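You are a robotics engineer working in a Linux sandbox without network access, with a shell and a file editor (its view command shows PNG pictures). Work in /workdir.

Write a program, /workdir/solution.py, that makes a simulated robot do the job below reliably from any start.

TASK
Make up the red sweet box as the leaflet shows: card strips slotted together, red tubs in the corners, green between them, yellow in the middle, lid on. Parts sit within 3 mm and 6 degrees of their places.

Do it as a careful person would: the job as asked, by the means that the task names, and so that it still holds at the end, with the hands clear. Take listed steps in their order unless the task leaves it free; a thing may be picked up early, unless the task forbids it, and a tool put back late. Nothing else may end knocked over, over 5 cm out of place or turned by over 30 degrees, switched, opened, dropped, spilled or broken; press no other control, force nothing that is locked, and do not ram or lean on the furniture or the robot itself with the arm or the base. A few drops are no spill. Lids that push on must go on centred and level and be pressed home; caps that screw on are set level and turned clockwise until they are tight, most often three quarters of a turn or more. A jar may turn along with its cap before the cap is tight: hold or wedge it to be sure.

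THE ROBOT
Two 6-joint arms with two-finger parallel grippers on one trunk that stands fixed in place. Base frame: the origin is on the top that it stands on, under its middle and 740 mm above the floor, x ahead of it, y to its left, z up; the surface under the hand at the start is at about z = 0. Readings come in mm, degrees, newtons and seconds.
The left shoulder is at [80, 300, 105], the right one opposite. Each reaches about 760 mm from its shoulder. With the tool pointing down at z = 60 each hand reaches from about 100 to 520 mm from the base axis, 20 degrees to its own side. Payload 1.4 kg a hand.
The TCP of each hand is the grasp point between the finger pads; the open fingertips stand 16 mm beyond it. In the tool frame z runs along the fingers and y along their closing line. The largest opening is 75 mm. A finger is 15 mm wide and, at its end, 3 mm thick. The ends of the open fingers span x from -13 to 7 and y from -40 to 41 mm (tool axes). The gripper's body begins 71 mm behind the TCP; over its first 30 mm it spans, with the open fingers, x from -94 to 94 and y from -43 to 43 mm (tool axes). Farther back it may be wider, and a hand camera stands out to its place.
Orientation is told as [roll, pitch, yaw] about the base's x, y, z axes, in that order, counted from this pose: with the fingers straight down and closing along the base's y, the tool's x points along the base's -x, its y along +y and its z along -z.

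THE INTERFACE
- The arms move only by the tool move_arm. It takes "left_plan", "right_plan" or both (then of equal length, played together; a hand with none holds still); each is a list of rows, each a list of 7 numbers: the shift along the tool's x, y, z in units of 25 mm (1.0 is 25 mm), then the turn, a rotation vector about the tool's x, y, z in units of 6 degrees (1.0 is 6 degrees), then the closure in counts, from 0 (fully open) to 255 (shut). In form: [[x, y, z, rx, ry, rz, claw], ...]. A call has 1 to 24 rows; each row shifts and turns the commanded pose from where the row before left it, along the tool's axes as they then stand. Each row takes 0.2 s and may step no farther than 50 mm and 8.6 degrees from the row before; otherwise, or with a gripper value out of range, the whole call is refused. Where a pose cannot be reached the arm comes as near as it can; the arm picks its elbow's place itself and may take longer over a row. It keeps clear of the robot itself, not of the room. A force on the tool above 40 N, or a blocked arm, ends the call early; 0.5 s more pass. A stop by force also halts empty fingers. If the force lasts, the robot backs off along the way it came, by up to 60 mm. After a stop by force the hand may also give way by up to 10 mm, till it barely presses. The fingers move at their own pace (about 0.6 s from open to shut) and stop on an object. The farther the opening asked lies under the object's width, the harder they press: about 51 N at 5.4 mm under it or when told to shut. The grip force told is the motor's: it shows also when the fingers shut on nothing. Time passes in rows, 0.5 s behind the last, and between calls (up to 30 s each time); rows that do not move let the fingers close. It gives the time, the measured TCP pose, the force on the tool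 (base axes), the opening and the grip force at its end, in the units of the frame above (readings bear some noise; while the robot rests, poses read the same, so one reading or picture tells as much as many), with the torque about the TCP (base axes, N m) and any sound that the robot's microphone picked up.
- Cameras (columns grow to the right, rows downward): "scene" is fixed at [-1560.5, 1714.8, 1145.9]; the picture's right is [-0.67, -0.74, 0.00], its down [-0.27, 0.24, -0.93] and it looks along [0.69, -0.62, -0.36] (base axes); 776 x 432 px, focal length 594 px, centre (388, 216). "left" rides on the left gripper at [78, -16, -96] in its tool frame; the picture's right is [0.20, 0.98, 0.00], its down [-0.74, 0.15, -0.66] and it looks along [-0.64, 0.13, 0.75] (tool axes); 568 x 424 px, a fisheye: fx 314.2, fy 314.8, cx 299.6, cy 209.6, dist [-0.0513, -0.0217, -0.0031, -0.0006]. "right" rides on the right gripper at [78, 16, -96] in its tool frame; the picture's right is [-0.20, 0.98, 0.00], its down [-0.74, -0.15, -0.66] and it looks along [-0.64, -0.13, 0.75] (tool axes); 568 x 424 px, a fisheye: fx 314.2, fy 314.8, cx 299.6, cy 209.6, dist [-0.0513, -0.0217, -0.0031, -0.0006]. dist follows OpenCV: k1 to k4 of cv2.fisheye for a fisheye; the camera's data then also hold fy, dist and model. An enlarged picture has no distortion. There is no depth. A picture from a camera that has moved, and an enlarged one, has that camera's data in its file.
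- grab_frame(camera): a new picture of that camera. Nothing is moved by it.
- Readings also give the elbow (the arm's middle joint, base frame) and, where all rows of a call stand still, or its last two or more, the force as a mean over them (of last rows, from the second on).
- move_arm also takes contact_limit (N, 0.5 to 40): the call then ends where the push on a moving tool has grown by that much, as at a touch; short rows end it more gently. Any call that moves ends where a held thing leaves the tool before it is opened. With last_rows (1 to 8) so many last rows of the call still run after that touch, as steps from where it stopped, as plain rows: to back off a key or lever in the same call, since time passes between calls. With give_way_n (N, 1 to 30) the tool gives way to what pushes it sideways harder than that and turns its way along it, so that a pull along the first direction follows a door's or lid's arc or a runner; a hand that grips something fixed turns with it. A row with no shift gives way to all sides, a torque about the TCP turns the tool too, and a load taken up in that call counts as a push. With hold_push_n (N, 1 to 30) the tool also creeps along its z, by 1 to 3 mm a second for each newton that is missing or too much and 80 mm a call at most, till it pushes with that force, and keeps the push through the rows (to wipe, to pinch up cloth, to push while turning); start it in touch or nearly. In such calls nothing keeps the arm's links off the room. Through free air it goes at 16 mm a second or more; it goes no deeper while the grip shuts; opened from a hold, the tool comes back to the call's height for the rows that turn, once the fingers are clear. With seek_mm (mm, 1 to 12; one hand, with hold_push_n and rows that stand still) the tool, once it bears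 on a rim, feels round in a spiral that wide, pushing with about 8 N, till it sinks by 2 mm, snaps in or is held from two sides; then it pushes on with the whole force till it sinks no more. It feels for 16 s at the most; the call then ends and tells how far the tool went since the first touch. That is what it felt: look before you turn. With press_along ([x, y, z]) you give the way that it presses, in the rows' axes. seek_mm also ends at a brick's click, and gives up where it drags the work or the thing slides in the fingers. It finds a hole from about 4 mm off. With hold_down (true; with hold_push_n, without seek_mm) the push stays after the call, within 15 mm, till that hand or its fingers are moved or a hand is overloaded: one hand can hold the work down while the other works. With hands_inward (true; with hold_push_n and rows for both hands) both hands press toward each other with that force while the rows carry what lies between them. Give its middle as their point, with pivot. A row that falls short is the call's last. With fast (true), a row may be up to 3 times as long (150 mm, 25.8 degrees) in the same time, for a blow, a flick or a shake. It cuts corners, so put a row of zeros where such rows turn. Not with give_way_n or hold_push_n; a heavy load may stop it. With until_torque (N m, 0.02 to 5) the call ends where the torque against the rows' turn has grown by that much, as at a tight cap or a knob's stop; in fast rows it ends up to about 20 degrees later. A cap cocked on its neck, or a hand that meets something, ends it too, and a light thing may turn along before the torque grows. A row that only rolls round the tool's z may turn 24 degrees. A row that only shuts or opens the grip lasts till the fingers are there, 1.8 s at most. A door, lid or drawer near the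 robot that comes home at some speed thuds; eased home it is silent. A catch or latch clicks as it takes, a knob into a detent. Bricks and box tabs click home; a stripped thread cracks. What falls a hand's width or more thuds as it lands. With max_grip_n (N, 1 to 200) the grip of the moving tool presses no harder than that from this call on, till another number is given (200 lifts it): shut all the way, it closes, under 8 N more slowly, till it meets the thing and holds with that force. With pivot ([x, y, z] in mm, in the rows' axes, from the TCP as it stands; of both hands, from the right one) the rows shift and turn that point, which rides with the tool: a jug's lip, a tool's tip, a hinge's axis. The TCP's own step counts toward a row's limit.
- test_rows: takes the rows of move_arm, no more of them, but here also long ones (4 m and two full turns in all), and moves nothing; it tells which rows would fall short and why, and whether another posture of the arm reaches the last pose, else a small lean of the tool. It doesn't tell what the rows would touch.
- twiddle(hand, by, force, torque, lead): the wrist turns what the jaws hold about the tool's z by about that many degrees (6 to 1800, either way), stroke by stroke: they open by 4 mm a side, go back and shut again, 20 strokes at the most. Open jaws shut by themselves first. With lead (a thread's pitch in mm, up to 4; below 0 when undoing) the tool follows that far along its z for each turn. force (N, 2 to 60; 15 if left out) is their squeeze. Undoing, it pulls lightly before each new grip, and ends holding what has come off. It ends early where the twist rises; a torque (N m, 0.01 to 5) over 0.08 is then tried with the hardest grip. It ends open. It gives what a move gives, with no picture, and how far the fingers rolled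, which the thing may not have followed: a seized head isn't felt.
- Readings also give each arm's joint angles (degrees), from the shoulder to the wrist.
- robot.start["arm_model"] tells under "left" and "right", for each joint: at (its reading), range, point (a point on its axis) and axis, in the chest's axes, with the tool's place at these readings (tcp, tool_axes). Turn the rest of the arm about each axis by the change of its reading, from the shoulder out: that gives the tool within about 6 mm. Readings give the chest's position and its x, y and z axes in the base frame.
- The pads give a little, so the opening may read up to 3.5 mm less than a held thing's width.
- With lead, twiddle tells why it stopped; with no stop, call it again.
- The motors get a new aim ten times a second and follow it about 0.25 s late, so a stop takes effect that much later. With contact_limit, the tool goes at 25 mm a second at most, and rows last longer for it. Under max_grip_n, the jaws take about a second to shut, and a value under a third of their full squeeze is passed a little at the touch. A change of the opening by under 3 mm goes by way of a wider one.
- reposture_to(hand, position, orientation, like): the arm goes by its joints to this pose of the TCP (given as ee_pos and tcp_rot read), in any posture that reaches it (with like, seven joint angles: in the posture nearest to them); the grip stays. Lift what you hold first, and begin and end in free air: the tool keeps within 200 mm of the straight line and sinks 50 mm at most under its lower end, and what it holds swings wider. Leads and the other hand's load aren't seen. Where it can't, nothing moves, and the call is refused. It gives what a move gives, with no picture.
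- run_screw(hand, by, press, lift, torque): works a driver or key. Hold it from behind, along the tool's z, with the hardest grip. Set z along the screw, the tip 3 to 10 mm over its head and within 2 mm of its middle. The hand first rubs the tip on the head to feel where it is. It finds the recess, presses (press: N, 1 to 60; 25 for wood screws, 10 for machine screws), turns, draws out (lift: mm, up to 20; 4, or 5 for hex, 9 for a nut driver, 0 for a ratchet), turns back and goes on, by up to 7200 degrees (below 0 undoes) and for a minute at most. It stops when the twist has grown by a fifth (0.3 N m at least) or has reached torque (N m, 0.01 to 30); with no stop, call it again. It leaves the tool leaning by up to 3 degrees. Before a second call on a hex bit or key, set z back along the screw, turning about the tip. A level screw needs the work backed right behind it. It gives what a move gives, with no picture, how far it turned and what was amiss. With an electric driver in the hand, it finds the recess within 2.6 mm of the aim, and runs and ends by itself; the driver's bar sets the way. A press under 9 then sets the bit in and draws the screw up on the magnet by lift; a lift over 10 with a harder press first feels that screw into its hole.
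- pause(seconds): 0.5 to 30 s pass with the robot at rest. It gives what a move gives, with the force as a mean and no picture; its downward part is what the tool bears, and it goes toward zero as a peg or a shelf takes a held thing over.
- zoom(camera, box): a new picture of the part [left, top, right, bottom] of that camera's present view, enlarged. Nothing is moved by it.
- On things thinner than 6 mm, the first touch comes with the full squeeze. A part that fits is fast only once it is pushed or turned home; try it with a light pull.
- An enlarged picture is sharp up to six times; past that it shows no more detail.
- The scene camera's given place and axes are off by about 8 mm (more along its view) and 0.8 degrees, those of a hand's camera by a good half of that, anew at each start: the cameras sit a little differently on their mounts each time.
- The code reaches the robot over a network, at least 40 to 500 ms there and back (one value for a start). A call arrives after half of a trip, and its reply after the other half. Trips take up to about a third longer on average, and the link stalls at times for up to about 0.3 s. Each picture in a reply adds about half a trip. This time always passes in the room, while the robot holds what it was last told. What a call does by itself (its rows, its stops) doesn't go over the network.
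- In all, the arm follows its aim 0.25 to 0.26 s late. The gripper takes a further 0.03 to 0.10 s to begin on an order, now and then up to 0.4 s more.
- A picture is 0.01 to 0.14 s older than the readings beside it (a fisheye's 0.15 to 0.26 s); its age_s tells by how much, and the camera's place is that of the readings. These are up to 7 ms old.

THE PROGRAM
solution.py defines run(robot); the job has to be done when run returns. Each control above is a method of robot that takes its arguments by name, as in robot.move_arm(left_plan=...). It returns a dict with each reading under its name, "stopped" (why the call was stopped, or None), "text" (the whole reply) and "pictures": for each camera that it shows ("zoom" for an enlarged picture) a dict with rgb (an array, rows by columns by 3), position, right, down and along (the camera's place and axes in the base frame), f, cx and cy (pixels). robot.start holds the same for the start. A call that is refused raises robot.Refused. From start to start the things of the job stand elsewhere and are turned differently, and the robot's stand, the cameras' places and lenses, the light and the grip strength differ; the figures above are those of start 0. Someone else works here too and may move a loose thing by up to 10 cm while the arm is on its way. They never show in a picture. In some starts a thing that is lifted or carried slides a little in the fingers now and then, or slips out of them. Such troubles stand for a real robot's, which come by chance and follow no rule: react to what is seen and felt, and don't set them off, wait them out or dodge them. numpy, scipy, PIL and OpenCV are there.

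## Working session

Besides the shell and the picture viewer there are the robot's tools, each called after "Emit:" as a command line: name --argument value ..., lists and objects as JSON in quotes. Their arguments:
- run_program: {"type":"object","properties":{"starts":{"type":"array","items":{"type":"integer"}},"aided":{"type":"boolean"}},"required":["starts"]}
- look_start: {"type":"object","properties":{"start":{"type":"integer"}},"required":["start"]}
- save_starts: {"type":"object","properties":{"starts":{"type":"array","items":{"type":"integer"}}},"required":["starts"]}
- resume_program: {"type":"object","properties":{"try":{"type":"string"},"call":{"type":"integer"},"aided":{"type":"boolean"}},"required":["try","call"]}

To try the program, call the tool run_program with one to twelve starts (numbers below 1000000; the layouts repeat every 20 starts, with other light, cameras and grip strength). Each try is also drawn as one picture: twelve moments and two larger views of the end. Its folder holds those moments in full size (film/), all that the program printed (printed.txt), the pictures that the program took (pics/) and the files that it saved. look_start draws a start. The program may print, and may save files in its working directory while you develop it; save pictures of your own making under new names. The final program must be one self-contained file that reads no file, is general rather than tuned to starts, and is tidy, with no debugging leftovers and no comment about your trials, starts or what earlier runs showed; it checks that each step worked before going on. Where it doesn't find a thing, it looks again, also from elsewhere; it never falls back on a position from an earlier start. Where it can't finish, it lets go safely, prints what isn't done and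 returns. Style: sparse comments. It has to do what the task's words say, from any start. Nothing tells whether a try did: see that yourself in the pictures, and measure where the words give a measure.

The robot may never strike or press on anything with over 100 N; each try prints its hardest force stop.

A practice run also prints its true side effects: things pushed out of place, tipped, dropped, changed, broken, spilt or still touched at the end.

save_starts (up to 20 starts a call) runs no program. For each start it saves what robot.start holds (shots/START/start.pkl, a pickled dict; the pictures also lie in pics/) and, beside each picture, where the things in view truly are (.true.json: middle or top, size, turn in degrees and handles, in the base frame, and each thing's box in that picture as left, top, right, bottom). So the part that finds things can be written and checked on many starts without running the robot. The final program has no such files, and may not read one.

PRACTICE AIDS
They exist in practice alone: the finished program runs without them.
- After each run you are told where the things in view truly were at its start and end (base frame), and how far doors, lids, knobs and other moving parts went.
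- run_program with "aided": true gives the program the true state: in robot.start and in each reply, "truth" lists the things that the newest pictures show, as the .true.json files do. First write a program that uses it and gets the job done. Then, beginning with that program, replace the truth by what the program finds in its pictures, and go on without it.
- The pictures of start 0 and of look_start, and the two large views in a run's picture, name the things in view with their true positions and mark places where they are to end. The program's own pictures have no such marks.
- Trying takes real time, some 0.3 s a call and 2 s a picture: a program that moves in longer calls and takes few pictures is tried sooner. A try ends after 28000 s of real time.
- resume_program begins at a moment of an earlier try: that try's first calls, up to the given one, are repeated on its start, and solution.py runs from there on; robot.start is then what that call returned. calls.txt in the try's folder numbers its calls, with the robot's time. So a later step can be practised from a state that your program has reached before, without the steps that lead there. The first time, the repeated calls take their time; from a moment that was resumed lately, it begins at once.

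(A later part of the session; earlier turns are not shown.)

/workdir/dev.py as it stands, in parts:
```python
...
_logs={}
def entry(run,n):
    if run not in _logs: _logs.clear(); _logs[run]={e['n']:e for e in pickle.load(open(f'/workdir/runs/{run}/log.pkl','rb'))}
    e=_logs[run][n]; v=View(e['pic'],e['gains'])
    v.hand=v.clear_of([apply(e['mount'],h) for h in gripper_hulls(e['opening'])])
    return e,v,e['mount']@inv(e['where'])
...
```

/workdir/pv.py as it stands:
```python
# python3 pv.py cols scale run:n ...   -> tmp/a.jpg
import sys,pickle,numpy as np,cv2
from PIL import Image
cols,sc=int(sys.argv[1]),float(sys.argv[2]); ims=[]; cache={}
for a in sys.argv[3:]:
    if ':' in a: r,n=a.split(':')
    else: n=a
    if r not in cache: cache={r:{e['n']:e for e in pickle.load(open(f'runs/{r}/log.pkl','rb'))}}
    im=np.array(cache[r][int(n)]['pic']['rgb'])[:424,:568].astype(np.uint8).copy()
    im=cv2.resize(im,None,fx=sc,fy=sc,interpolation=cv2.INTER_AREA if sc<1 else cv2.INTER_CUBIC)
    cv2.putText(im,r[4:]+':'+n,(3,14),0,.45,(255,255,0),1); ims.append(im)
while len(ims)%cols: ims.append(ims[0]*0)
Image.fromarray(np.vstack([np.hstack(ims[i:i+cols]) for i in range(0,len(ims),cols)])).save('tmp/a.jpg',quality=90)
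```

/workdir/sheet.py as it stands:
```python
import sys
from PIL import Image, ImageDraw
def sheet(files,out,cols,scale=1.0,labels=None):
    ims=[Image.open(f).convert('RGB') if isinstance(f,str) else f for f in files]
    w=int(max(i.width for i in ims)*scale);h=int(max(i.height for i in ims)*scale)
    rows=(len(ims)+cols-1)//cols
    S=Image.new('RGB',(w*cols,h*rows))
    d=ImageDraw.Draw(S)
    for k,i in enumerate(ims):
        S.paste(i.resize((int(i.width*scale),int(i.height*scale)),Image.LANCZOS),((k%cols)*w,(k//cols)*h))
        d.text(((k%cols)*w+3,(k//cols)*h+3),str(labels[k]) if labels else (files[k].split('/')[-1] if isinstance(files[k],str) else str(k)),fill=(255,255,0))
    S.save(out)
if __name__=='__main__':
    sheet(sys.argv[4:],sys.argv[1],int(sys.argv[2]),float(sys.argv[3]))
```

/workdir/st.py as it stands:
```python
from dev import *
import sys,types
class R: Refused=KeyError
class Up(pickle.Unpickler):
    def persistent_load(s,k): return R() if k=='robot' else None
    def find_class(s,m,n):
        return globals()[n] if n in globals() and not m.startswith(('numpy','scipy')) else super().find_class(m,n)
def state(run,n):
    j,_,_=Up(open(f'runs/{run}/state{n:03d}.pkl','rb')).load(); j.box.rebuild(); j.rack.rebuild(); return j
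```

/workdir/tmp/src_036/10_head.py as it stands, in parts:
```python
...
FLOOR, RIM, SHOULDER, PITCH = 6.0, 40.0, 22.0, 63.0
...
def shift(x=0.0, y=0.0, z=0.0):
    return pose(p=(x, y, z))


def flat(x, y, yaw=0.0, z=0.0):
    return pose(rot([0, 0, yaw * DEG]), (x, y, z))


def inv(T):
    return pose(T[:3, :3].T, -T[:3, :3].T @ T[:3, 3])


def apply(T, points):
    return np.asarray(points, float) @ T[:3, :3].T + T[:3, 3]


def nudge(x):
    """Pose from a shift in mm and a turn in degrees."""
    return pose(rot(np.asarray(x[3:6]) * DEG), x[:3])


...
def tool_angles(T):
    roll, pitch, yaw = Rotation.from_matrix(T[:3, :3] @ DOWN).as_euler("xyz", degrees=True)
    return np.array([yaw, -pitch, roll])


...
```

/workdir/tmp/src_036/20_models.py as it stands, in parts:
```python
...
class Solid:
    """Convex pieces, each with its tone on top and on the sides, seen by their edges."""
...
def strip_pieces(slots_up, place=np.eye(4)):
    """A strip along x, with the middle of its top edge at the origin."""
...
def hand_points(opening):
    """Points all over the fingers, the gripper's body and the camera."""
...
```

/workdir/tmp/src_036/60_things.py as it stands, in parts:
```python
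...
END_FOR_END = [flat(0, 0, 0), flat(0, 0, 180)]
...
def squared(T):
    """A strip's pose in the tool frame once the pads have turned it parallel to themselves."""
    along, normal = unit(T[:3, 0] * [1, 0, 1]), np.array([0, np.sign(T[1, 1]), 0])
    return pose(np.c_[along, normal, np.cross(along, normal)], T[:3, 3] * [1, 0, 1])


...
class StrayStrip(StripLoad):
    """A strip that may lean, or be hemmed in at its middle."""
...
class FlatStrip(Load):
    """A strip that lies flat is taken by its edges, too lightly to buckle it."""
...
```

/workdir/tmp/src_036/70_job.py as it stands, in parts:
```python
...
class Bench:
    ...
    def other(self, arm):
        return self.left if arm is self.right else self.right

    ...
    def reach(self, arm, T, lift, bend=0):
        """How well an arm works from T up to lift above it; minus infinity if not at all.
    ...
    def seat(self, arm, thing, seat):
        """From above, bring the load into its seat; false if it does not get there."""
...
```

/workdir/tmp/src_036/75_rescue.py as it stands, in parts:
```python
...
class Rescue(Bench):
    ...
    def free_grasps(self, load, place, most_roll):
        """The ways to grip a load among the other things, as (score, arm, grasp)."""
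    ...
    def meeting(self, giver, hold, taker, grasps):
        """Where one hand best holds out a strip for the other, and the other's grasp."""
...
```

```bash
cd /workdir && grep -h -B1 "has slipped" runs/0*/trace.txt | grep "STOP stopped" -A1 | grep TROUBLE | sed 's/.*TROUBLE//' | sort | uniq -c; ls runs/030_start24/state* | tr '\n' ' '; cat > t65.py <<'E'
from st import *
import dev
j=state('030_start24',288)
model=Solid(strip_pieces(False),spacing=2.0); load,lying=StrayStrip(False),FlatStrip()
sights=[]
for n in (74,75,76):
    r=entry('030_start24',n); v=r[0] if isinstance(r,tuple) else r; e=dev._logs['030_start24'][n]
    print(type(r),len(r))
    break
seats=[flat(0,0,90)@shift(y=-31.5,z=RIM)@t for t in END_FOR_END]
for yaw in (50,230):
  for roll in (80,-80):
    place=flat(402,-113,yaw,36)@nudge([0,0,0,roll,0,0])@shift(z=17)
    ways=j.free_grasps(lying,place,45); print(yaw,roll,len(ways),end=': ')
    for s,giver,hold in ways:
        taker=j.other(giver)
        g=[g for g in load.grasps if abs(g[2,1])<0.1 and abs(g[0,3])<1 and max(j.reach(taker,j.box.place()@seat@inv(squared(inv(g))),40) for seat in seats)>7]
        m=j.meeting(giver,hold,taker,g)[0]
        print(giver.hand[0],round(s),len(g),m is not None,end=' | ')
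    print()
E
python3 t65.py; sed -n 20,30p dev.py
```

```text
      5  the green tub has slipped from the fingers
      2  the lid has slipped from the fingers
      3  the red tub has slipped from the fingers
      1  the yellow tub has slipped from the fingers
runs/030_start24/state000.pkl runs/030_start24/state002.pkl runs/030_start24/state004.pkl runs/030_start24/state018.pkl runs/030_start24/state043.pkl runs/030_start24/state057.pkl runs/030_start24/state063.pkl runs/030_start24/state066.pkl runs/030_start24/state130.pkl runs/030_start24/state170.pkl runs/030_start24/state276.pkl runs/030_start24/state382.pkl runs/030_start24/state384.pkl     e=_logs[run][n]; v=View(e['pic'],e['gains'])
    v.hand=v.clear_of([apply(e['mount'],h) for h in gripper_hulls(e['opening'])])
    return e,v,e['mount']@inv(e['where'])
def boxof(e):
    box=Box(Filter()); box.strips=e['strips']
    for c,(k,top) in e['tubs'].items(): box.tubs[c]=Tub(k,top); box.tubs[c].measured=bool(np.any(top!=cell_top(c)[:3,3]))
    box.rebuild(); return boxTraceback (most recent call last):
  File "/workdir/t65.py", line 3, in <module>
    j=state('030_start24',288)
  File "/workdir/st.py", line 9, in state
    j,_,_=Up(open(f'runs/{run}/state{n:03d}.pkl','rb')).load(); j.box.rebuild(); j.rack.rebuild(); return j
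             ~~~~^^^^^^^^^^^^^^^^^^^^^^^^^^^^^^^^^^^^^
FileNotFoundError: [Errno 2] No such file or directory: 'runs/030_start24/state288.pkl'
```

```bash
cd /workdir && sed -i "s/'030_start24',288/'030_start24',382/" t65.py && python3 t65.py; python3 pv.py 3 0.6 030_start24:74 75 76
```

```text
<class 'tuple'> 3
50 80 6: r 16 4 False | r 16 4 False | r 16 4 False | r 16 4 False | r 14 4 False | r 8 4 False | 
50 -80 5: r 16 4 False | r 16 4 False | r 16 4 False | r 16 4 False | r 11 4 False | 
230 80 5: r 16 4 False | r 16 4 False | r 16 4 False | r 16 4 False | r 11 4 False | 
230 -80 6: r 16 4 False | r 16 4 False | r 16 4 False | r 16 4 False | r 14 4 False | r 8 4 False | 
```

View /workdir/tmp/a.jpg

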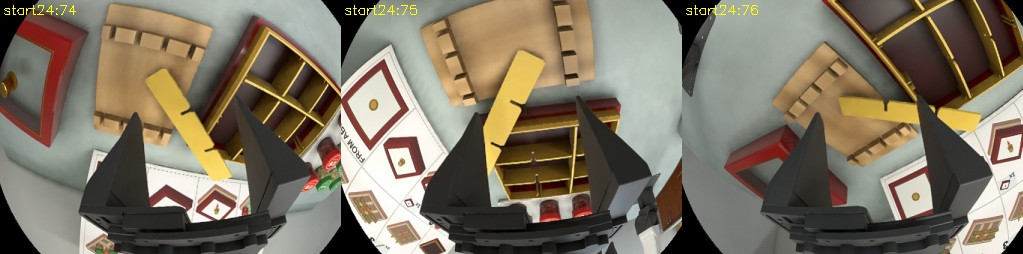

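```bash
cd /workdir && cat > t65.py <<'E'
from st import *
j=state('030_start24',382)
load,lying=StrayStrip(False),FlatStrip()
seats=[flat(0,0,90)@shift(y=-31.5,z=RIM)@t for t in END_FOR_END]
keys=[(x,side,yaw,lean) for x in (-62,-48,48,62) for side in (-1,1) for yaw in (0,180) for lean in (0,15)]
place=flat(402,-113,50,36)@nudge([0,0,0,80,0,0])@shift(z=17)
print([keys[[k for k,g in enumerate(lying.grasps) if g is w[2]][0]] for w in j.free_grasps(lying,place,45)])
for giver in j.arms:
    taker=j.other(giver)
    g=[g for g in load.grasps if abs(g[2,1])<0.1 and abs(g[0,3])<1 and max(j.reach(taker,j.box.place()@seat@inv(squared(inv(g))),40) for seat in seats)>7]
    print(giver.hand,[np.round(tool_angles(x)[:2]).tolist() for x in g])
    for k,hold in zip(keys,lying.grasps):
        if k[0]>0:
            held=apply(hold,hand_points(FlatStrip.release))
            m,gr=j.meeting(giver,hold,taker,g)
            print(k,[round(distance.cdist(held,apply(x,hand_points(30))).min()) for x in g],None if m is None else (m[:3,3].round(),round(j.reach(giver,m@hold,20)),round(j.reach(taker,m@gr,40))))
E
python3 t65.py; grep -n "def hand_points" -A14 src/*.py | cut -d- -f3- | cut -c1-140
```

```text
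[(-62, -1, 0, 0), (-62, -1, 0, 15), (-48, -1, 0, 0), (-48, -1, 0, 15), (62, -1, 0, 15), (48, -1, 0, 15)]
left [[0.0, 10.0], [0.0, 20.0], [180.0, 10.0], [180.0, 20.0]]
(48, -1, 0, 0) [6, 10, 10, 6] None
(48, -1, 0, 15) [4, 8, 12, 3] None
(48, -1, 180, 0) [6, 5, 5, 6] None
(48, -1, 180, 15) [9, 10, 9, 9] None
(48, 1, 0, 0) [6, 10, 10, 6] None
(48, 1, 0, 15) [4, 8, 12, 3] None
(48, 1, 180, 0) [6, 5, 5, 6] None
(48, 1, 180, 15) [9, 10, 9, 9] None
(62, -1, 0, 0) [5, 17, 14, 5] (array([300.,   0., 135.]), 19, 18)
(62, -1, 0, 15) [7, 12, 12, 9] None
(62, -1, 180, 0) [5, 7, 9, 5] None
(62, -1, 180, 15) [7, 12, 11, 6] None
(62, 1, 0, 0) [5, 17, 14, 5] None
(62, 1, 0, 15) [7, 12, 12, 9] None
(62, 1, 180, 0) [5, 7, 9, 5] None
(62, 1, 180, 15) [7, 12, 11, 6] None
right [[0.0, 10.0], [0.0, 20.0], [180.0, 10.0], [180.0, 20.0]]
(48, -1, 0, 0) [6, 10, 10, 6] None
(48, -1, 0, 15) [4, 8, 12, 3] None
(48, -1, 180, 0) [6, 5, 5, 6] None
(48, -1, 180, 15) [9, 10, 9, 9] None
(48, 1, 0, 0) [6, 10, 10, 6] None
(48, 1, 0, 15) [4, 8, 12, 3] None
(48, 1, 180, 0) [6, 5, 5, 6] None
(48, 1, 180, 15) [9, 10, 9, 9] None
(62, -1, 0, 0) [5, 17, 14, 5] None
(62, -1, 0, 15) [7, 12, 12, 9] None
(62, -1, 180, 0) [5, 7, 9, 5] None
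(62, -1, 180, 15) [7, 12, 11, 6] None
(62, 1, 0, 0) [5, 17, 14, 5] (array([300.,   0., 135.]), 19, 19)
(62, 1, 0, 15) [7, 12, 12, 9] None
(62, 1, 180, 0) [5, 7, 9, 5] None
(62, 1, 180, 15) [7, 12, 11, 6] None
src/20_models.py:130:def hand_points(opening):
    """Points all over the fingers, the gripper's body and the camera."""
    sections, points = np.array(FINGER[::-1]), []
    for z in np.linspace(16, -54, 16):
        near, far, inner, outer = (np.interp(z, sections[:, 0], column) for column in sections.T[1:])
        outline = [*np.linspace((near, outer), (far, inner + 1), 5), (near, inner)]
        points += [(x, side * (opening / 2 + y), z) for x, y in outline for side in (-1, 1)]
    return np.vstack([points, block(np.linspace(-94, 20, 7), np.linspace(-94, 94, 11), (-71, -100)),
                      block((45, 70, 94), (-35, -12, 12, 35), (-75, -110))])


def slabs(T, half_x, half_y, zs):
    """A block in short pieces, which follow the fisheye's bend."""
    xs, ys = (np.linspace(-half, half, int(half / 28) + 2) for half in (half_x, half_y))
    return [apply(T, block(x, y, zs)) for x in zip(xs, xs[1:]) for y in zip(ys, ys[1:])]
```

```bash
cd /workdir && cat mode.json && wc -l src/* && cat build.sh && diff -r src tmp/src_036 && echo same
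```

```text
{}
   118 src/10_head.py
   168 src/20_models.py
   278 src/30_vision.py
   122 src/35_fallen.py
    53 src/40_kinematics.py
   211 src/50_arm.py
   181 src/60_things.py
   353 src/70_job.py
   216 src/75_rescue.py
   330 src/80_steps.py
   182 src/95_debug.py
    48 src/base0.py
  2260 total
#!/bin/bash
# ./build.sh [final]
cd /workdir
python3 - "$1" <<'PY'
import glob,sys
parts=[open(f).read().strip('\n') for f in sorted(glob.glob('src/[1-8][05]_*.py'))]
s='\n\n\n'.join(parts)+'\n'
if sys.argv[1]!='final': s+=open('src/95_debug.py').read()
open('solution.py','w').write(s)
compile(s,'solution.py','exec')
print(len(s.splitlines()),'lines')
PY
same
```

```bash
cd /workdir && cat src/75_rescue.py && cat t65.py
```

```text
# ---------------------------------------------------------------- picking up what has fallen

class Rescue(Bench):
    def obstacles(self):
        """What stands on the table, as upright prisms: place, half sizes, rounding and height."""
        box, rack = self.box.place(), self.rack.place()
        return ([(box, (104, 104), 0, FLOOR), (rack, (100, 62), 0, 8),
                 (self.lid, (104, 104), 0, LID_H), (self.lid, (0, 0), 18, KNOB_TOP)]
                + [(box @ flat(0, 0, 90 * side) @ shift(98.5), (5.5, 104), 0, RIM) for side in range(4)]
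                + [(box @ seat, (92, 1.5), 0, RIM) for _, seat in self.box.strips]
                + [(rack @ shift(x), (8, 59), 0, 20) for x in (-66, 66)]
                + [(rack @ shift(y=seat), (92, 1.5), 0, RACK_TOP) for seat in self.rack.strips]
                + [(shift(*top), (0, 0), TUB_R, top[2]) for top in self.tub_tops()]
                + [(shift(*top), (0, 0), 62, TRAY_H) for top in self.stands])

    def space(self, points):
        """How far each set of points keeps from the table and what is on it."""
        least = points[..., 2]
        for place, half, rounding, top in self.obstacles():
            out = np.abs((points - place[:3, 3]) @ place[:3, :2]) - half
            aside = np.linalg.norm(np.maximum(out, 0), axis=-1) + np.minimum(out.max(-1), 0) - rounding
            above = points[..., 2] - top
            corner = np.minimum(aside, above) > 0
            least = np.minimum(least, np.where(corner, np.hypot(aside, above), np.maximum(aside, above)))
        return least.min(-1)

    def glance(self, arm, kind, view=None):
        """A sight for Looks, without the known things that a fallen part could be taken for."""
        view, world = view or arm.view(), arm.world()
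        box, rack = world @ self.box.place(), world @ self.rack.place()
        known, regions = slabs(world @ self.lid, 104, 104, (0, LID_H)), []
        known += [tub_hull(world @ shift(*top)) for top in self.tub_tops()]
        if kind == "strip":
            for _, seat in self.box.strips:
                known += slabs(box @ seat, 92, 2, (0, -STRIP_H))
            for seat in self.rack.strips:
                known += slabs(rack @ shift(y=seat, z=RACK_TOP), 92, 2, (0, -STRIP_H))
            for side in range(4):
                known += slabs(box @ flat(0, 0, 90 * side) @ shift(94), 6, 100, (SHOULDER, RIM))
        else:
            bulks = slabs(box, 106, 106, (0, SHOULDER)), slabs(box, 94, 94, (24, RIM)), slabs(rack, 100, 62, (0, 20))
            regions = [1 - view.clear_of(bulk) for bulk in bulks]
        return view, world, self.looks[kind].evidence(view, view.hand & view.clear_of(known), regions)

    def seek(self, kind):
        """A fallen part's middle, and the pictures from three sides that confirm it."""
        def locate(sights, spot, radius):
            return self.looks[kind].locate(sights, np.r_[spot[:2] - radius, lowest], np.r_[spot[:2] + radius, 80])

        lowest = 0 if kind == "strip" else 24
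        for arm in self.nearest_first(self.hint):
            self.change_to(arm)
            for _ in self.lookouts(arm, self.hint, True):
                middle, score = locate([self.glance(arm, kind)], arm.where()[:3, 3], 130)
                if score > 0.7:
                    sights = []
                    for turn in (0, 60, -60):
                        self.overlook(arm, middle[:3, 3], turn)
                        sights.append(self.glance(arm, kind))
                    middle, score = locate(sights, middle[:3, 3], 60)
                    if score > 0.7:
                        self.hint = middle[:3, 3]
                        return middle, sights
        raise Trouble(f"the missing {kind if kind == 'strip' else kind + ' tub'} is not to be seen")

    def free_grasps(self, load, place, most_roll):
        """The ways to grip a load among the other things, as (score, arm, grasp)."""
        poses = place @ np.array(load.grasps)
        usable = np.flatnonzero((poses[:, 2, 2] < -0.6) & (np.abs(poses[:, 2, 1]) < np.sin(most_roll * DEG)))
        points = hand_points(load.opening)
        spaces = self.space(points @ poses[usable, :3, :3].transpose(0, 2, 1) + poses[usable, None, :3, 3])
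        ways = [(min(2 * space, space + 3, 9) + min(self.reach(arm, poses[k], 45), 15) / 2
                 - self.overhang(arm, poses[k]) / 6 - 5 * abs(poses[k, 2, 1]), arm, load.grasps[k])
                for k, space in zip(usable, spaces) if space > -1 for arm in self.arms]
        return sorted((way for way in ways if way[0] > -np.inf), key=lambda way: -way[0])

    # ---- tubs

    def right_tub(self, colour):
        """Find a tub that has fallen over and stand it up; false if others are in the way."""
        def worth(way):
            score, _, grasp = way
            lean = np.arctan2(-grasp[2, 0], -grasp[2, 2]) / DEG if abs(grasp[2, 1]) < 0.5 else 90
            beyond = max(lean - 35, -20 - lean, 0)
            return score - min(beyond / 6, 9) - max(beyond - 85, 0) / 5

        def locate(view):
            _, score = self.looks[colour].locate([self.glance(arm, colour, view)], spot - 12, spot + 12)
            return place if score > 0.4 else None

        self.tubs = [tub for tub in self.tubs if tub.colour]
        middle, _ = self.seek(colour)
        load, place, spot = FallenTub(colour), middle @ shift(z=TUB_H / 2), middle[:3, 3]
        grasps = {}
        for _, arm, grasp in sorted(self.free_grasps(load, place, 28), key=worth, reverse=True):
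            grasps.setdefault(arm, grasp)
        for arm, grasp in grasps.items():
            goal = self.stand(arm, grasp)
            if goal is not None:
                self.change_to(arm)
                self.take(arm, load, grasp, place, locate)
                arm.rise(load.lift, 5)
                self.set_down(arm, goal @ inv(load.T @ grasp))
                self.hint = arm.where()[:3, 3]
                return True
        self.tubs.append(Tub(None, spot + (0, 0, TUB_R + 5)))
        return False

    def clearings(self, arm):
        """Free spots for a tub on the table, the rack and the tray, the handiest first."""
        tray = np.mean(self.stands, axis=0)
        groups = ((block(range(130, 420, 20), np.arange(-440, tray[1] + 100, 20), [0]), 3),
                  (apply(self.rack.place(), block((-10, 0, 10), (-25, 0, 25), [8])), 3),
                  (np.array([(*(tray + s * (top - tray))[:2], 8) for top in self.stands for s in (0.4, 0.8)]), 9))
        spots = np.vstack([group[self.space(group[:, None] + np.vstack([circle(38, 16, z), circle(20, 4, z)])) > 2]
                           for group, z in groups])
        radii = np.linalg.norm(spots[:, :2] - arm.base[:2], axis=1)
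        room = np.minimum(self.space(spots[:, None] + (0, 0, 50)), 45)
        awkward = np.abs(radii - 290) / 4 + np.maximum(spots[:, 0] - 350, 0) - room
        return [spots[k] for k in np.argsort(awkward) if radii[k] > 165][:40]

    def stand(self, arm, grasp):
        """Where to let go of a tub so that it stands, or else lies with its cap toward the arm."""
        hand, spots, goals = hand_points(FallenTub.release), self.clearings(arm), []
        for T in (tool((0, 0, 0), yaw, lean) for yaw in range(0, 360, 30) for lean in range(-35, 50, 5)):
            tub = T @ inv(grasp)
            foot = np.r_[apply(tub, (0, 0, -TUB_H / 2))[:2], apply(tub, FallenTub.points)[:, 2].min() - 2]
            for rank, spot in enumerate(spots):
                lying = 10 + abs(tilt(tub) - 90) / 10 + max(tilt(tub) - 110, 0) / 3
                lying += 3 * tub[:2, 2] @ unit(spot[:2] - arm.base[:2])
                cost = tilt(tub) / 5 if tilt(tub) < 30 else lying
                goals.append((cost + 3 * T[2, 2] + rank / 30, shift(*spot - foot) @ T))
        for _, goal in sorted(goals, key=lambda goal: goal[0]):
            if self.reach(arm, goal, 45) > 14 and self.space(apply(goal, hand)) > 5 and not self.overhang(arm, goal):
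                return goal
        return None

    # ---- strips

    def find_strip(self, model):
        """The stray strip's pose; it has more likely kept its top edge up."""
        middle, sights = self.seek("strip")
        guesses = [middle @ nudge([x, 0, 0, flip, 0, 0]) @ shift(z=STRIP_H / 2)
                   for x in (-18, -6, 6, 18) for flip in (0, 180)]
        traces = [trace_strip(model, sights, guess, spread(5, 3, 3, 5, 1.5, 1.5)) for guess in guesses]
        merit, place = max(traces, key=lambda trace: trace[0] and trace[0] * (4 + trace[1][2, 2]))
        if not merit:
            raise Trouble("the missing strip is not to be seen")
        if tilt(place) < 10:
            place = place @ nudge([0, 0, 0, -np.arcsin(place[2, 1]) / DEG, 0, 0])
        return place

    def retake_strip(self, slots_up, seats):
        """Get the stray strip between the fingers, by the middle of its top edge; gives the arm."""
        def take(arm, load, grasp, place):
            def locate(view):
                if load is lying:
                    return trace_strip(model, [(view, arm.world())], place, spread(3, 1, 3, 2, 1.5, 1))[1]
                # A hand that pinches it sees it edge-on, which tells its sideways place at most.
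                merit, now = trace_strip(model, [(view, arm.world())], place, spread(0.2, 4, 0.2, 0.3, 0.2, 2))
                return now if merit else place

            self.take(arm, load, grasp, place, locate)

        def seatable(arm, grasp):
            poses = [self.box.place() @ seat @ inv(squared(inv(grasp))) for seat in seats]
            return abs(grasp[0, 3]) < 1 and max(self.reach(arm, T, 40) for T in poses) > 7

        load, lying, model = StrayStrip(slots_up), FlatStrip(), Solid(strip_pieces(slots_up), spacing=2.0)
        place = self.find_strip(model)
        pinches = self.free_grasps(load, place, 45) if tilt(place) < 70 else []
        pinches.sort(key=lambda way: way[0] + 5 * seatable(*way[1:]) - 8 * abs(way[2][2, 1]) - 3 * abs(way[2][2, 0]))
        if pinches:
            _, arm, grasp = pinches[-1]
            self.change_to(arm)
            take(arm, load, grasp, place)
            arm.rise(load.lift, 5)
            if seatable(arm, grasp):
                return arm
            empty = max(set(RACK_SEATS) - set(self.rack.strips), key=abs)
            goals = [self.rack.place() @ shift(y=empty, z=RACK_TOP) @ turn @ inv(load.T) for turn in END_FOR_END]
            self.set_down(arm, max(goals, key=lambda goal: self.comfort(arm, goal, 40)))
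            raise Trouble("the strip needs a better grip")
        # It lies flat: one hand lifts it by its edges and passes it to the other.
        for _, giver, hold in self.free_grasps(lying, place, 45):
            taker = self.other(giver)
            grasps = [grasp for grasp in load.grasps if abs(grasp[2, 1]) < 0.1 and seatable(taker, grasp)]
            meeting, grasp = self.meeting(giver, hold, taker, grasps)
            if meeting is not None:
                self.change_to(giver)
                take(giver, lying, hold, place)
                giver.rise(lying.lift, 5)
                self.go(giver, meeting @ inv(lying.T))
                meeting = giver.where() @ lying.T
                self.go(taker, backed(meeting @ grasp, 90))
                take(taker, load, grasp, meeting)
                load.origin = None
                self.release(giver)
                giver.line(shift(y=80 * giver.side) @ giver.where())
                return taker
        raise Trouble("the fallen strip cannot be gripped")

    def meeting(self, giver, hold, taker, grasps):
        """Where one hand best holds out a strip for the other, and the other's grasp."""
        held, best = apply(hold, hand_points(FlatStrip.release)), (-np.inf, (None, None))
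        for grasp in grasps:
            apart = distance.cdist(held, apply(grasp, hand_points(StrayStrip.opening))).min()
            for x in (220, 300) if apart > 15 else ():
                for yaw in range(0, 360, 30):
                    for roll in (-55, -45, -35, 35, 45, 55):
                        place = flat(x, 0, yaw, 135) @ nudge([0, 0, 0, roll, 0, 0])
                        if (place @ hold)[1, 2] * giver.side < -0.35:
                            score = min(self.reach(giver, place @ hold, 20), self.reach(taker, place @ grasp, 40))
                            best = max(best, (score + min(apart, 40) / 10 - abs(abs(roll) - 45) / 20, (place, grasp)),
                                       key=lambda option: option[0])
        return best[1]
from st import *
j=state('030_start24',382)
load,lying=StrayStrip(False),FlatStrip()
seats=[flat(0,0,90)@shift(y=-31.5,z=RIM)@t for t in END_FOR_END]
keys=[(x,side,yaw,lean) for x in (-62,-48,48,62) for side in (-1,1) for yaw in (0,180) for lean in (0,15)]
place=flat(402,-113,50,36)@nudge([0,0,0,80,0,0])@shift(z=17)
print([keys[[k for k,g in enumerate(lying.grasps) if g is w[2]][0]] for w in j.free_grasps(lying,place,45)])
for giver in j.arms:
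    taker=j.other(giver)
    g=[g for g in load.grasps if abs(g[2,1])<0.1 and abs(g[0,3])<1 and max(j.reach(taker,j.box.place()@seat@inv(squared(inv(g))),40) for seat in seats)>7]
    print(giver.hand,[np.round(tool_angles(x)[:2]).tolist() for x in g])
    for k,hold in zip(keys,lying.grasps):
        if k[0]>0:
            held=apply(hold,hand_points(FlatStrip.release))
            m,gr=j.meeting(giver,hold,taker,g)
            print(k,[round(distance.cdist(held,apply(x,hand_points(30))).min()) for x in g],None if m is None else (m[:3,3].round(),round(j.reach(giver,m@hold,20)),round(j.reach(taker,m@gr,40))))
```

```bash
cd /workdir && cat src/60_things.py
```

```text
# ---------------------------------------------------------------- things

class Landmark:
    """A thing on the table whose place the filter keeps; guides are (colour, height, pattern)."""
    known = False

    def __init__(self, estimate):
        self.estimate, self.part = estimate, estimate.add([1, 1, 1])

    def place(self):
        return flat(*self.estimate.x[self.part])

    def spot(self):
        return self.estimate.x[self.part][:2] if self.known else np.array(FIRST_LOOK[self.name])

    def disturb(self, way, angle):
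        self.estimate.loosen(self.part, [way, way, angle])

    def layers(self, view, T, clear):
        return [(self.model, clear)]


class Box(Landmark):
    name, symmetry, marks, roughness = "box", 90, 130, 1.0
    bulk = block((-106, 106), (-106, 106), (0, FLOOR + TUB_H))

    def __init__(self, estimate):
        super().__init__(estimate)
        self.strips, self.tubs, self.cover = [], {}, None
        self.rebuild()

    def rebuild(self):
        self.model = Solid(box_pieces() + [piece for strip in self.strips for piece in strip_pieces(*strip)])
        self.guides = [("yellow", 38, box_pattern)]
        if len(self.tubs) >= 5:
            self.guides.append(("green", FLOOR + TUB_H, cross_pattern))

    def layers(self, view, T, clear):
        """The gold edges that the tubs leave in sight, and the rings of the measured tubs."""
        if self.cover is not None:
            clear = clear & view.clear_of([apply(T @ self.cover, hull) for hull in LidLoad.hulls])
        between = clear & view.clear_of([tub_hull(T @ shift(*tub.top)) for tub in self.tubs.values()])
        return [(self.model, between)] + [(ring_model(tub.colour, tub.top, 28), clear)
                                          for tub in self.tubs.values() if tub.measured]


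class Rack(Landmark):
    name, symmetry, marks, roughness = "rack", 180, 90, 2.2

    def __init__(self, estimate):
        super().__init__(estimate)
        self.strips = dict.fromkeys(RACK_SEATS, False)
        self.rebuild()

    def rebuild(self):
        self.model = Solid(rack_pieces(self.strips))
        self.guides = [("yellow", 36, rack_pattern(list(self.strips) or RACK_SEATS))]


def cell_top(cell):
    return shift(PITCH * cell[0], PITCH * cell[1], FLOOR + TUB_H)


class Tub:
    """An upright tub, known by the middle of its top."""
    measured = False

    def __init__(self, colour, top):
        self.colour, self.top = colour, top

    def apart(self, point):
        return np.linalg.norm(self.top[:2] - point[:2])


IN_HAND = (200, 0, 400, 200)
END_FOR_END = [flat(0, 0, 0), flat(0, 0, 180)]


class Load:
    """A thing to carry; T is its pose in the tool frame.

    It goes to its seat by legs: the height to align at, the miss that will do, the heights to stop at.
    """
    T, origin, presses, tips_above, sink = None, None, (), 0, 0

    def gripped(self, arm):
        pass

    def refit(self, arm, view):
        """Measure the pose in the fingers again; it may have slid or swung between the pads."""
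        slides = [nudge([x, 0, z, 0, swing, 0]) for x in (-6, 0, 6) for z in (0, 6) for swing in (-16, -8, 0, 8, 16)]
        fit = self.match(view, arm.mount @ self.T)
        if not fit.good(0.85, self.marks):
            fit = max([fit] + [self.match(view, arm.mount @ slide @ self.T) for slide in slides], key=Fit.merit)
        if fit.good(0.6, self.marks):
            self.T = inv(arm.mount) @ fit.T


def squared(T):
    """A strip's pose in the tool frame once the pads have turned it parallel to themselves."""
    along, normal = unit(T[:3, 0] * [1, 0, 1]), np.array([0, np.sign(T[1, 1]), 0])
    return pose(np.c_[along, normal, np.cross(along, normal)], T[:3, 3] * [1, 0, 1])


class StripLoad(Load):
    name, opening, force, widths, depth, lift = "strip", 24, 200, (1.1, 4.5), 16, 42
    clearance, release, marks = 78, 20, 40
    grasps = [tool((0, 0, 0), 0, lean) for lean in (-10, 0, 10, 20, 30)]
    legs, presses = [(40, 2.5, (33, 24, 10, 4))], (7,)
    hulls = [block((-92, 92), (-2, 2), (0, -STRIP_H))]
    points = block((-92, 92), [0], [-STRIP_H])

    def __init__(self, slots_up):
        self.model = Solid(strip_pieces(slots_up), spacing=1.0)

    def match(self, view, T):
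        return Fit(view, [(self.model, view.hand)], T, spread(2, 0.02, 2, 0.03, 2, 0.03), 6)

    def refit(self, arm, view):
        super().refit(arm, arm.view(IN_HAND))

    def gripped(self, arm):
        """Seen edge-on, its height is best known from the rack; the picture gives the rest."""
        view, self.T = arm.view(IN_HAND), squared(self.T)
        fit = Fit(view, [(self.model, view.hand)], arm.mount @ self.T, spread(1, 1, 0.02, 1, 0.02, 1), 8)
        if fit.good(0.5, self.marks):
            self.T = inv(arm.mount) @ fit.T


class StrayStrip(StripLoad):
    """A strip that may lean, or be hemmed in at its middle."""
    opening = 30
    grasps = [nudge([x, 0, 0, roll, 0, 0]) @ shift(0, -roll / 8, abs(roll) / 10) @ tool((0, 0, 0), yaw, lean)
              for x in (0, -50, 50, -80, 80) for roll in (0, -25, 25, -50, 50)
              for yaw in (0, 180) for lean in (-10, 0, 10, 20)]


class FlatStrip(Load):
    """A strip that lies flat is taken by its edges, too lightly to buckle it."""
    name, opening, force, widths, depth, lift = "strip", 50, 3, (29, 37), 14, 60
    clearance, release, sink = 78, 56, 9
    grasps = [shift(x, 0, -STRIP_H / 2) @ nudge([0, 0, 0, side * 90, 0, 0]) @ shift(z=2.5) @ tool((0, 0, 0), yaw, lean)
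              @ shift(z=-16) for x in (-62, -48, 48, 62) for side in (-1, 1) for yaw in (0, 180) for lean in (0, 15)]
    hulls = StripLoad.hulls
    points = hulls[0]


class TubLoad(Load):
    opening, force, widths, depth, lift = 68, 30, (46, 57), 18, 66
    clearance, release, marks, tips_above = 88, 64, 30, RIM
    grasps = [tool((0, 0, -2), 0, lean) for lean in (-10, 0, 10, 20, 30)]
    legs = [(40, 7.0, (26, 12, 4)), (2, 1.5, ())]
    hulls = [tub_hull(np.eye(4))]
    points = block([0], [0], (0, -TUB_H))

    def __init__(self, colour):
        self.colour, self.name = colour, colour + " tub"

    def match(self, view, T):
        layers = [(RINGS[self.colour], view.lens), (CapEdge(self.colour), view.lens)]
        return max((Fit(view, layers, T, spread(4, 1, 4, 2, 6, 0.1), reach) for reach in (3, 10)), key=Fit.merit)


class FallenTub(TubLoad):
    """A tub in any pose, taken across its side or end to end."""
    opening, release, depth, lift, points = 72, 74, 30, 60, TubLoad.hulls[0]
    grasps = [tool((0, 0, -depth), yaw, lean, roll) @ shift(z=-short) for yaw in range(0, 360, 12) for short in (0, 8)
              for depth, roll, leans in ((9, 0, range(-180, 180, 12)), (27, 0, range(-180, 180, 12)), (27, 90, [0]))
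              for lean in leans]


class LidLoad(Load):
    name, opening, force, widths, depth, lift = "lid", 50, 40, (20, 30), 14, 58
    clearance, release, marks = 80, 50, 40
    grasps = [tool((0, 0, KNOB_TOP + 2), yaw, lean) for yaw in (0, 30, 60) for lean in (10, 20, 30)]
    legs, presses = [(50, 5.0, (36, 27)), (24, 2.0, (18, 13, 8, 2))], (6, 18)
    hulls = lid_hulls()
    points = block((-100, 100), (-100, 100), [0])

    def match(self, view, T):
        return Fit(view, [(LID, view.hand)], T, spread(3, 3, 3, 3, 3, 3), 12)
```

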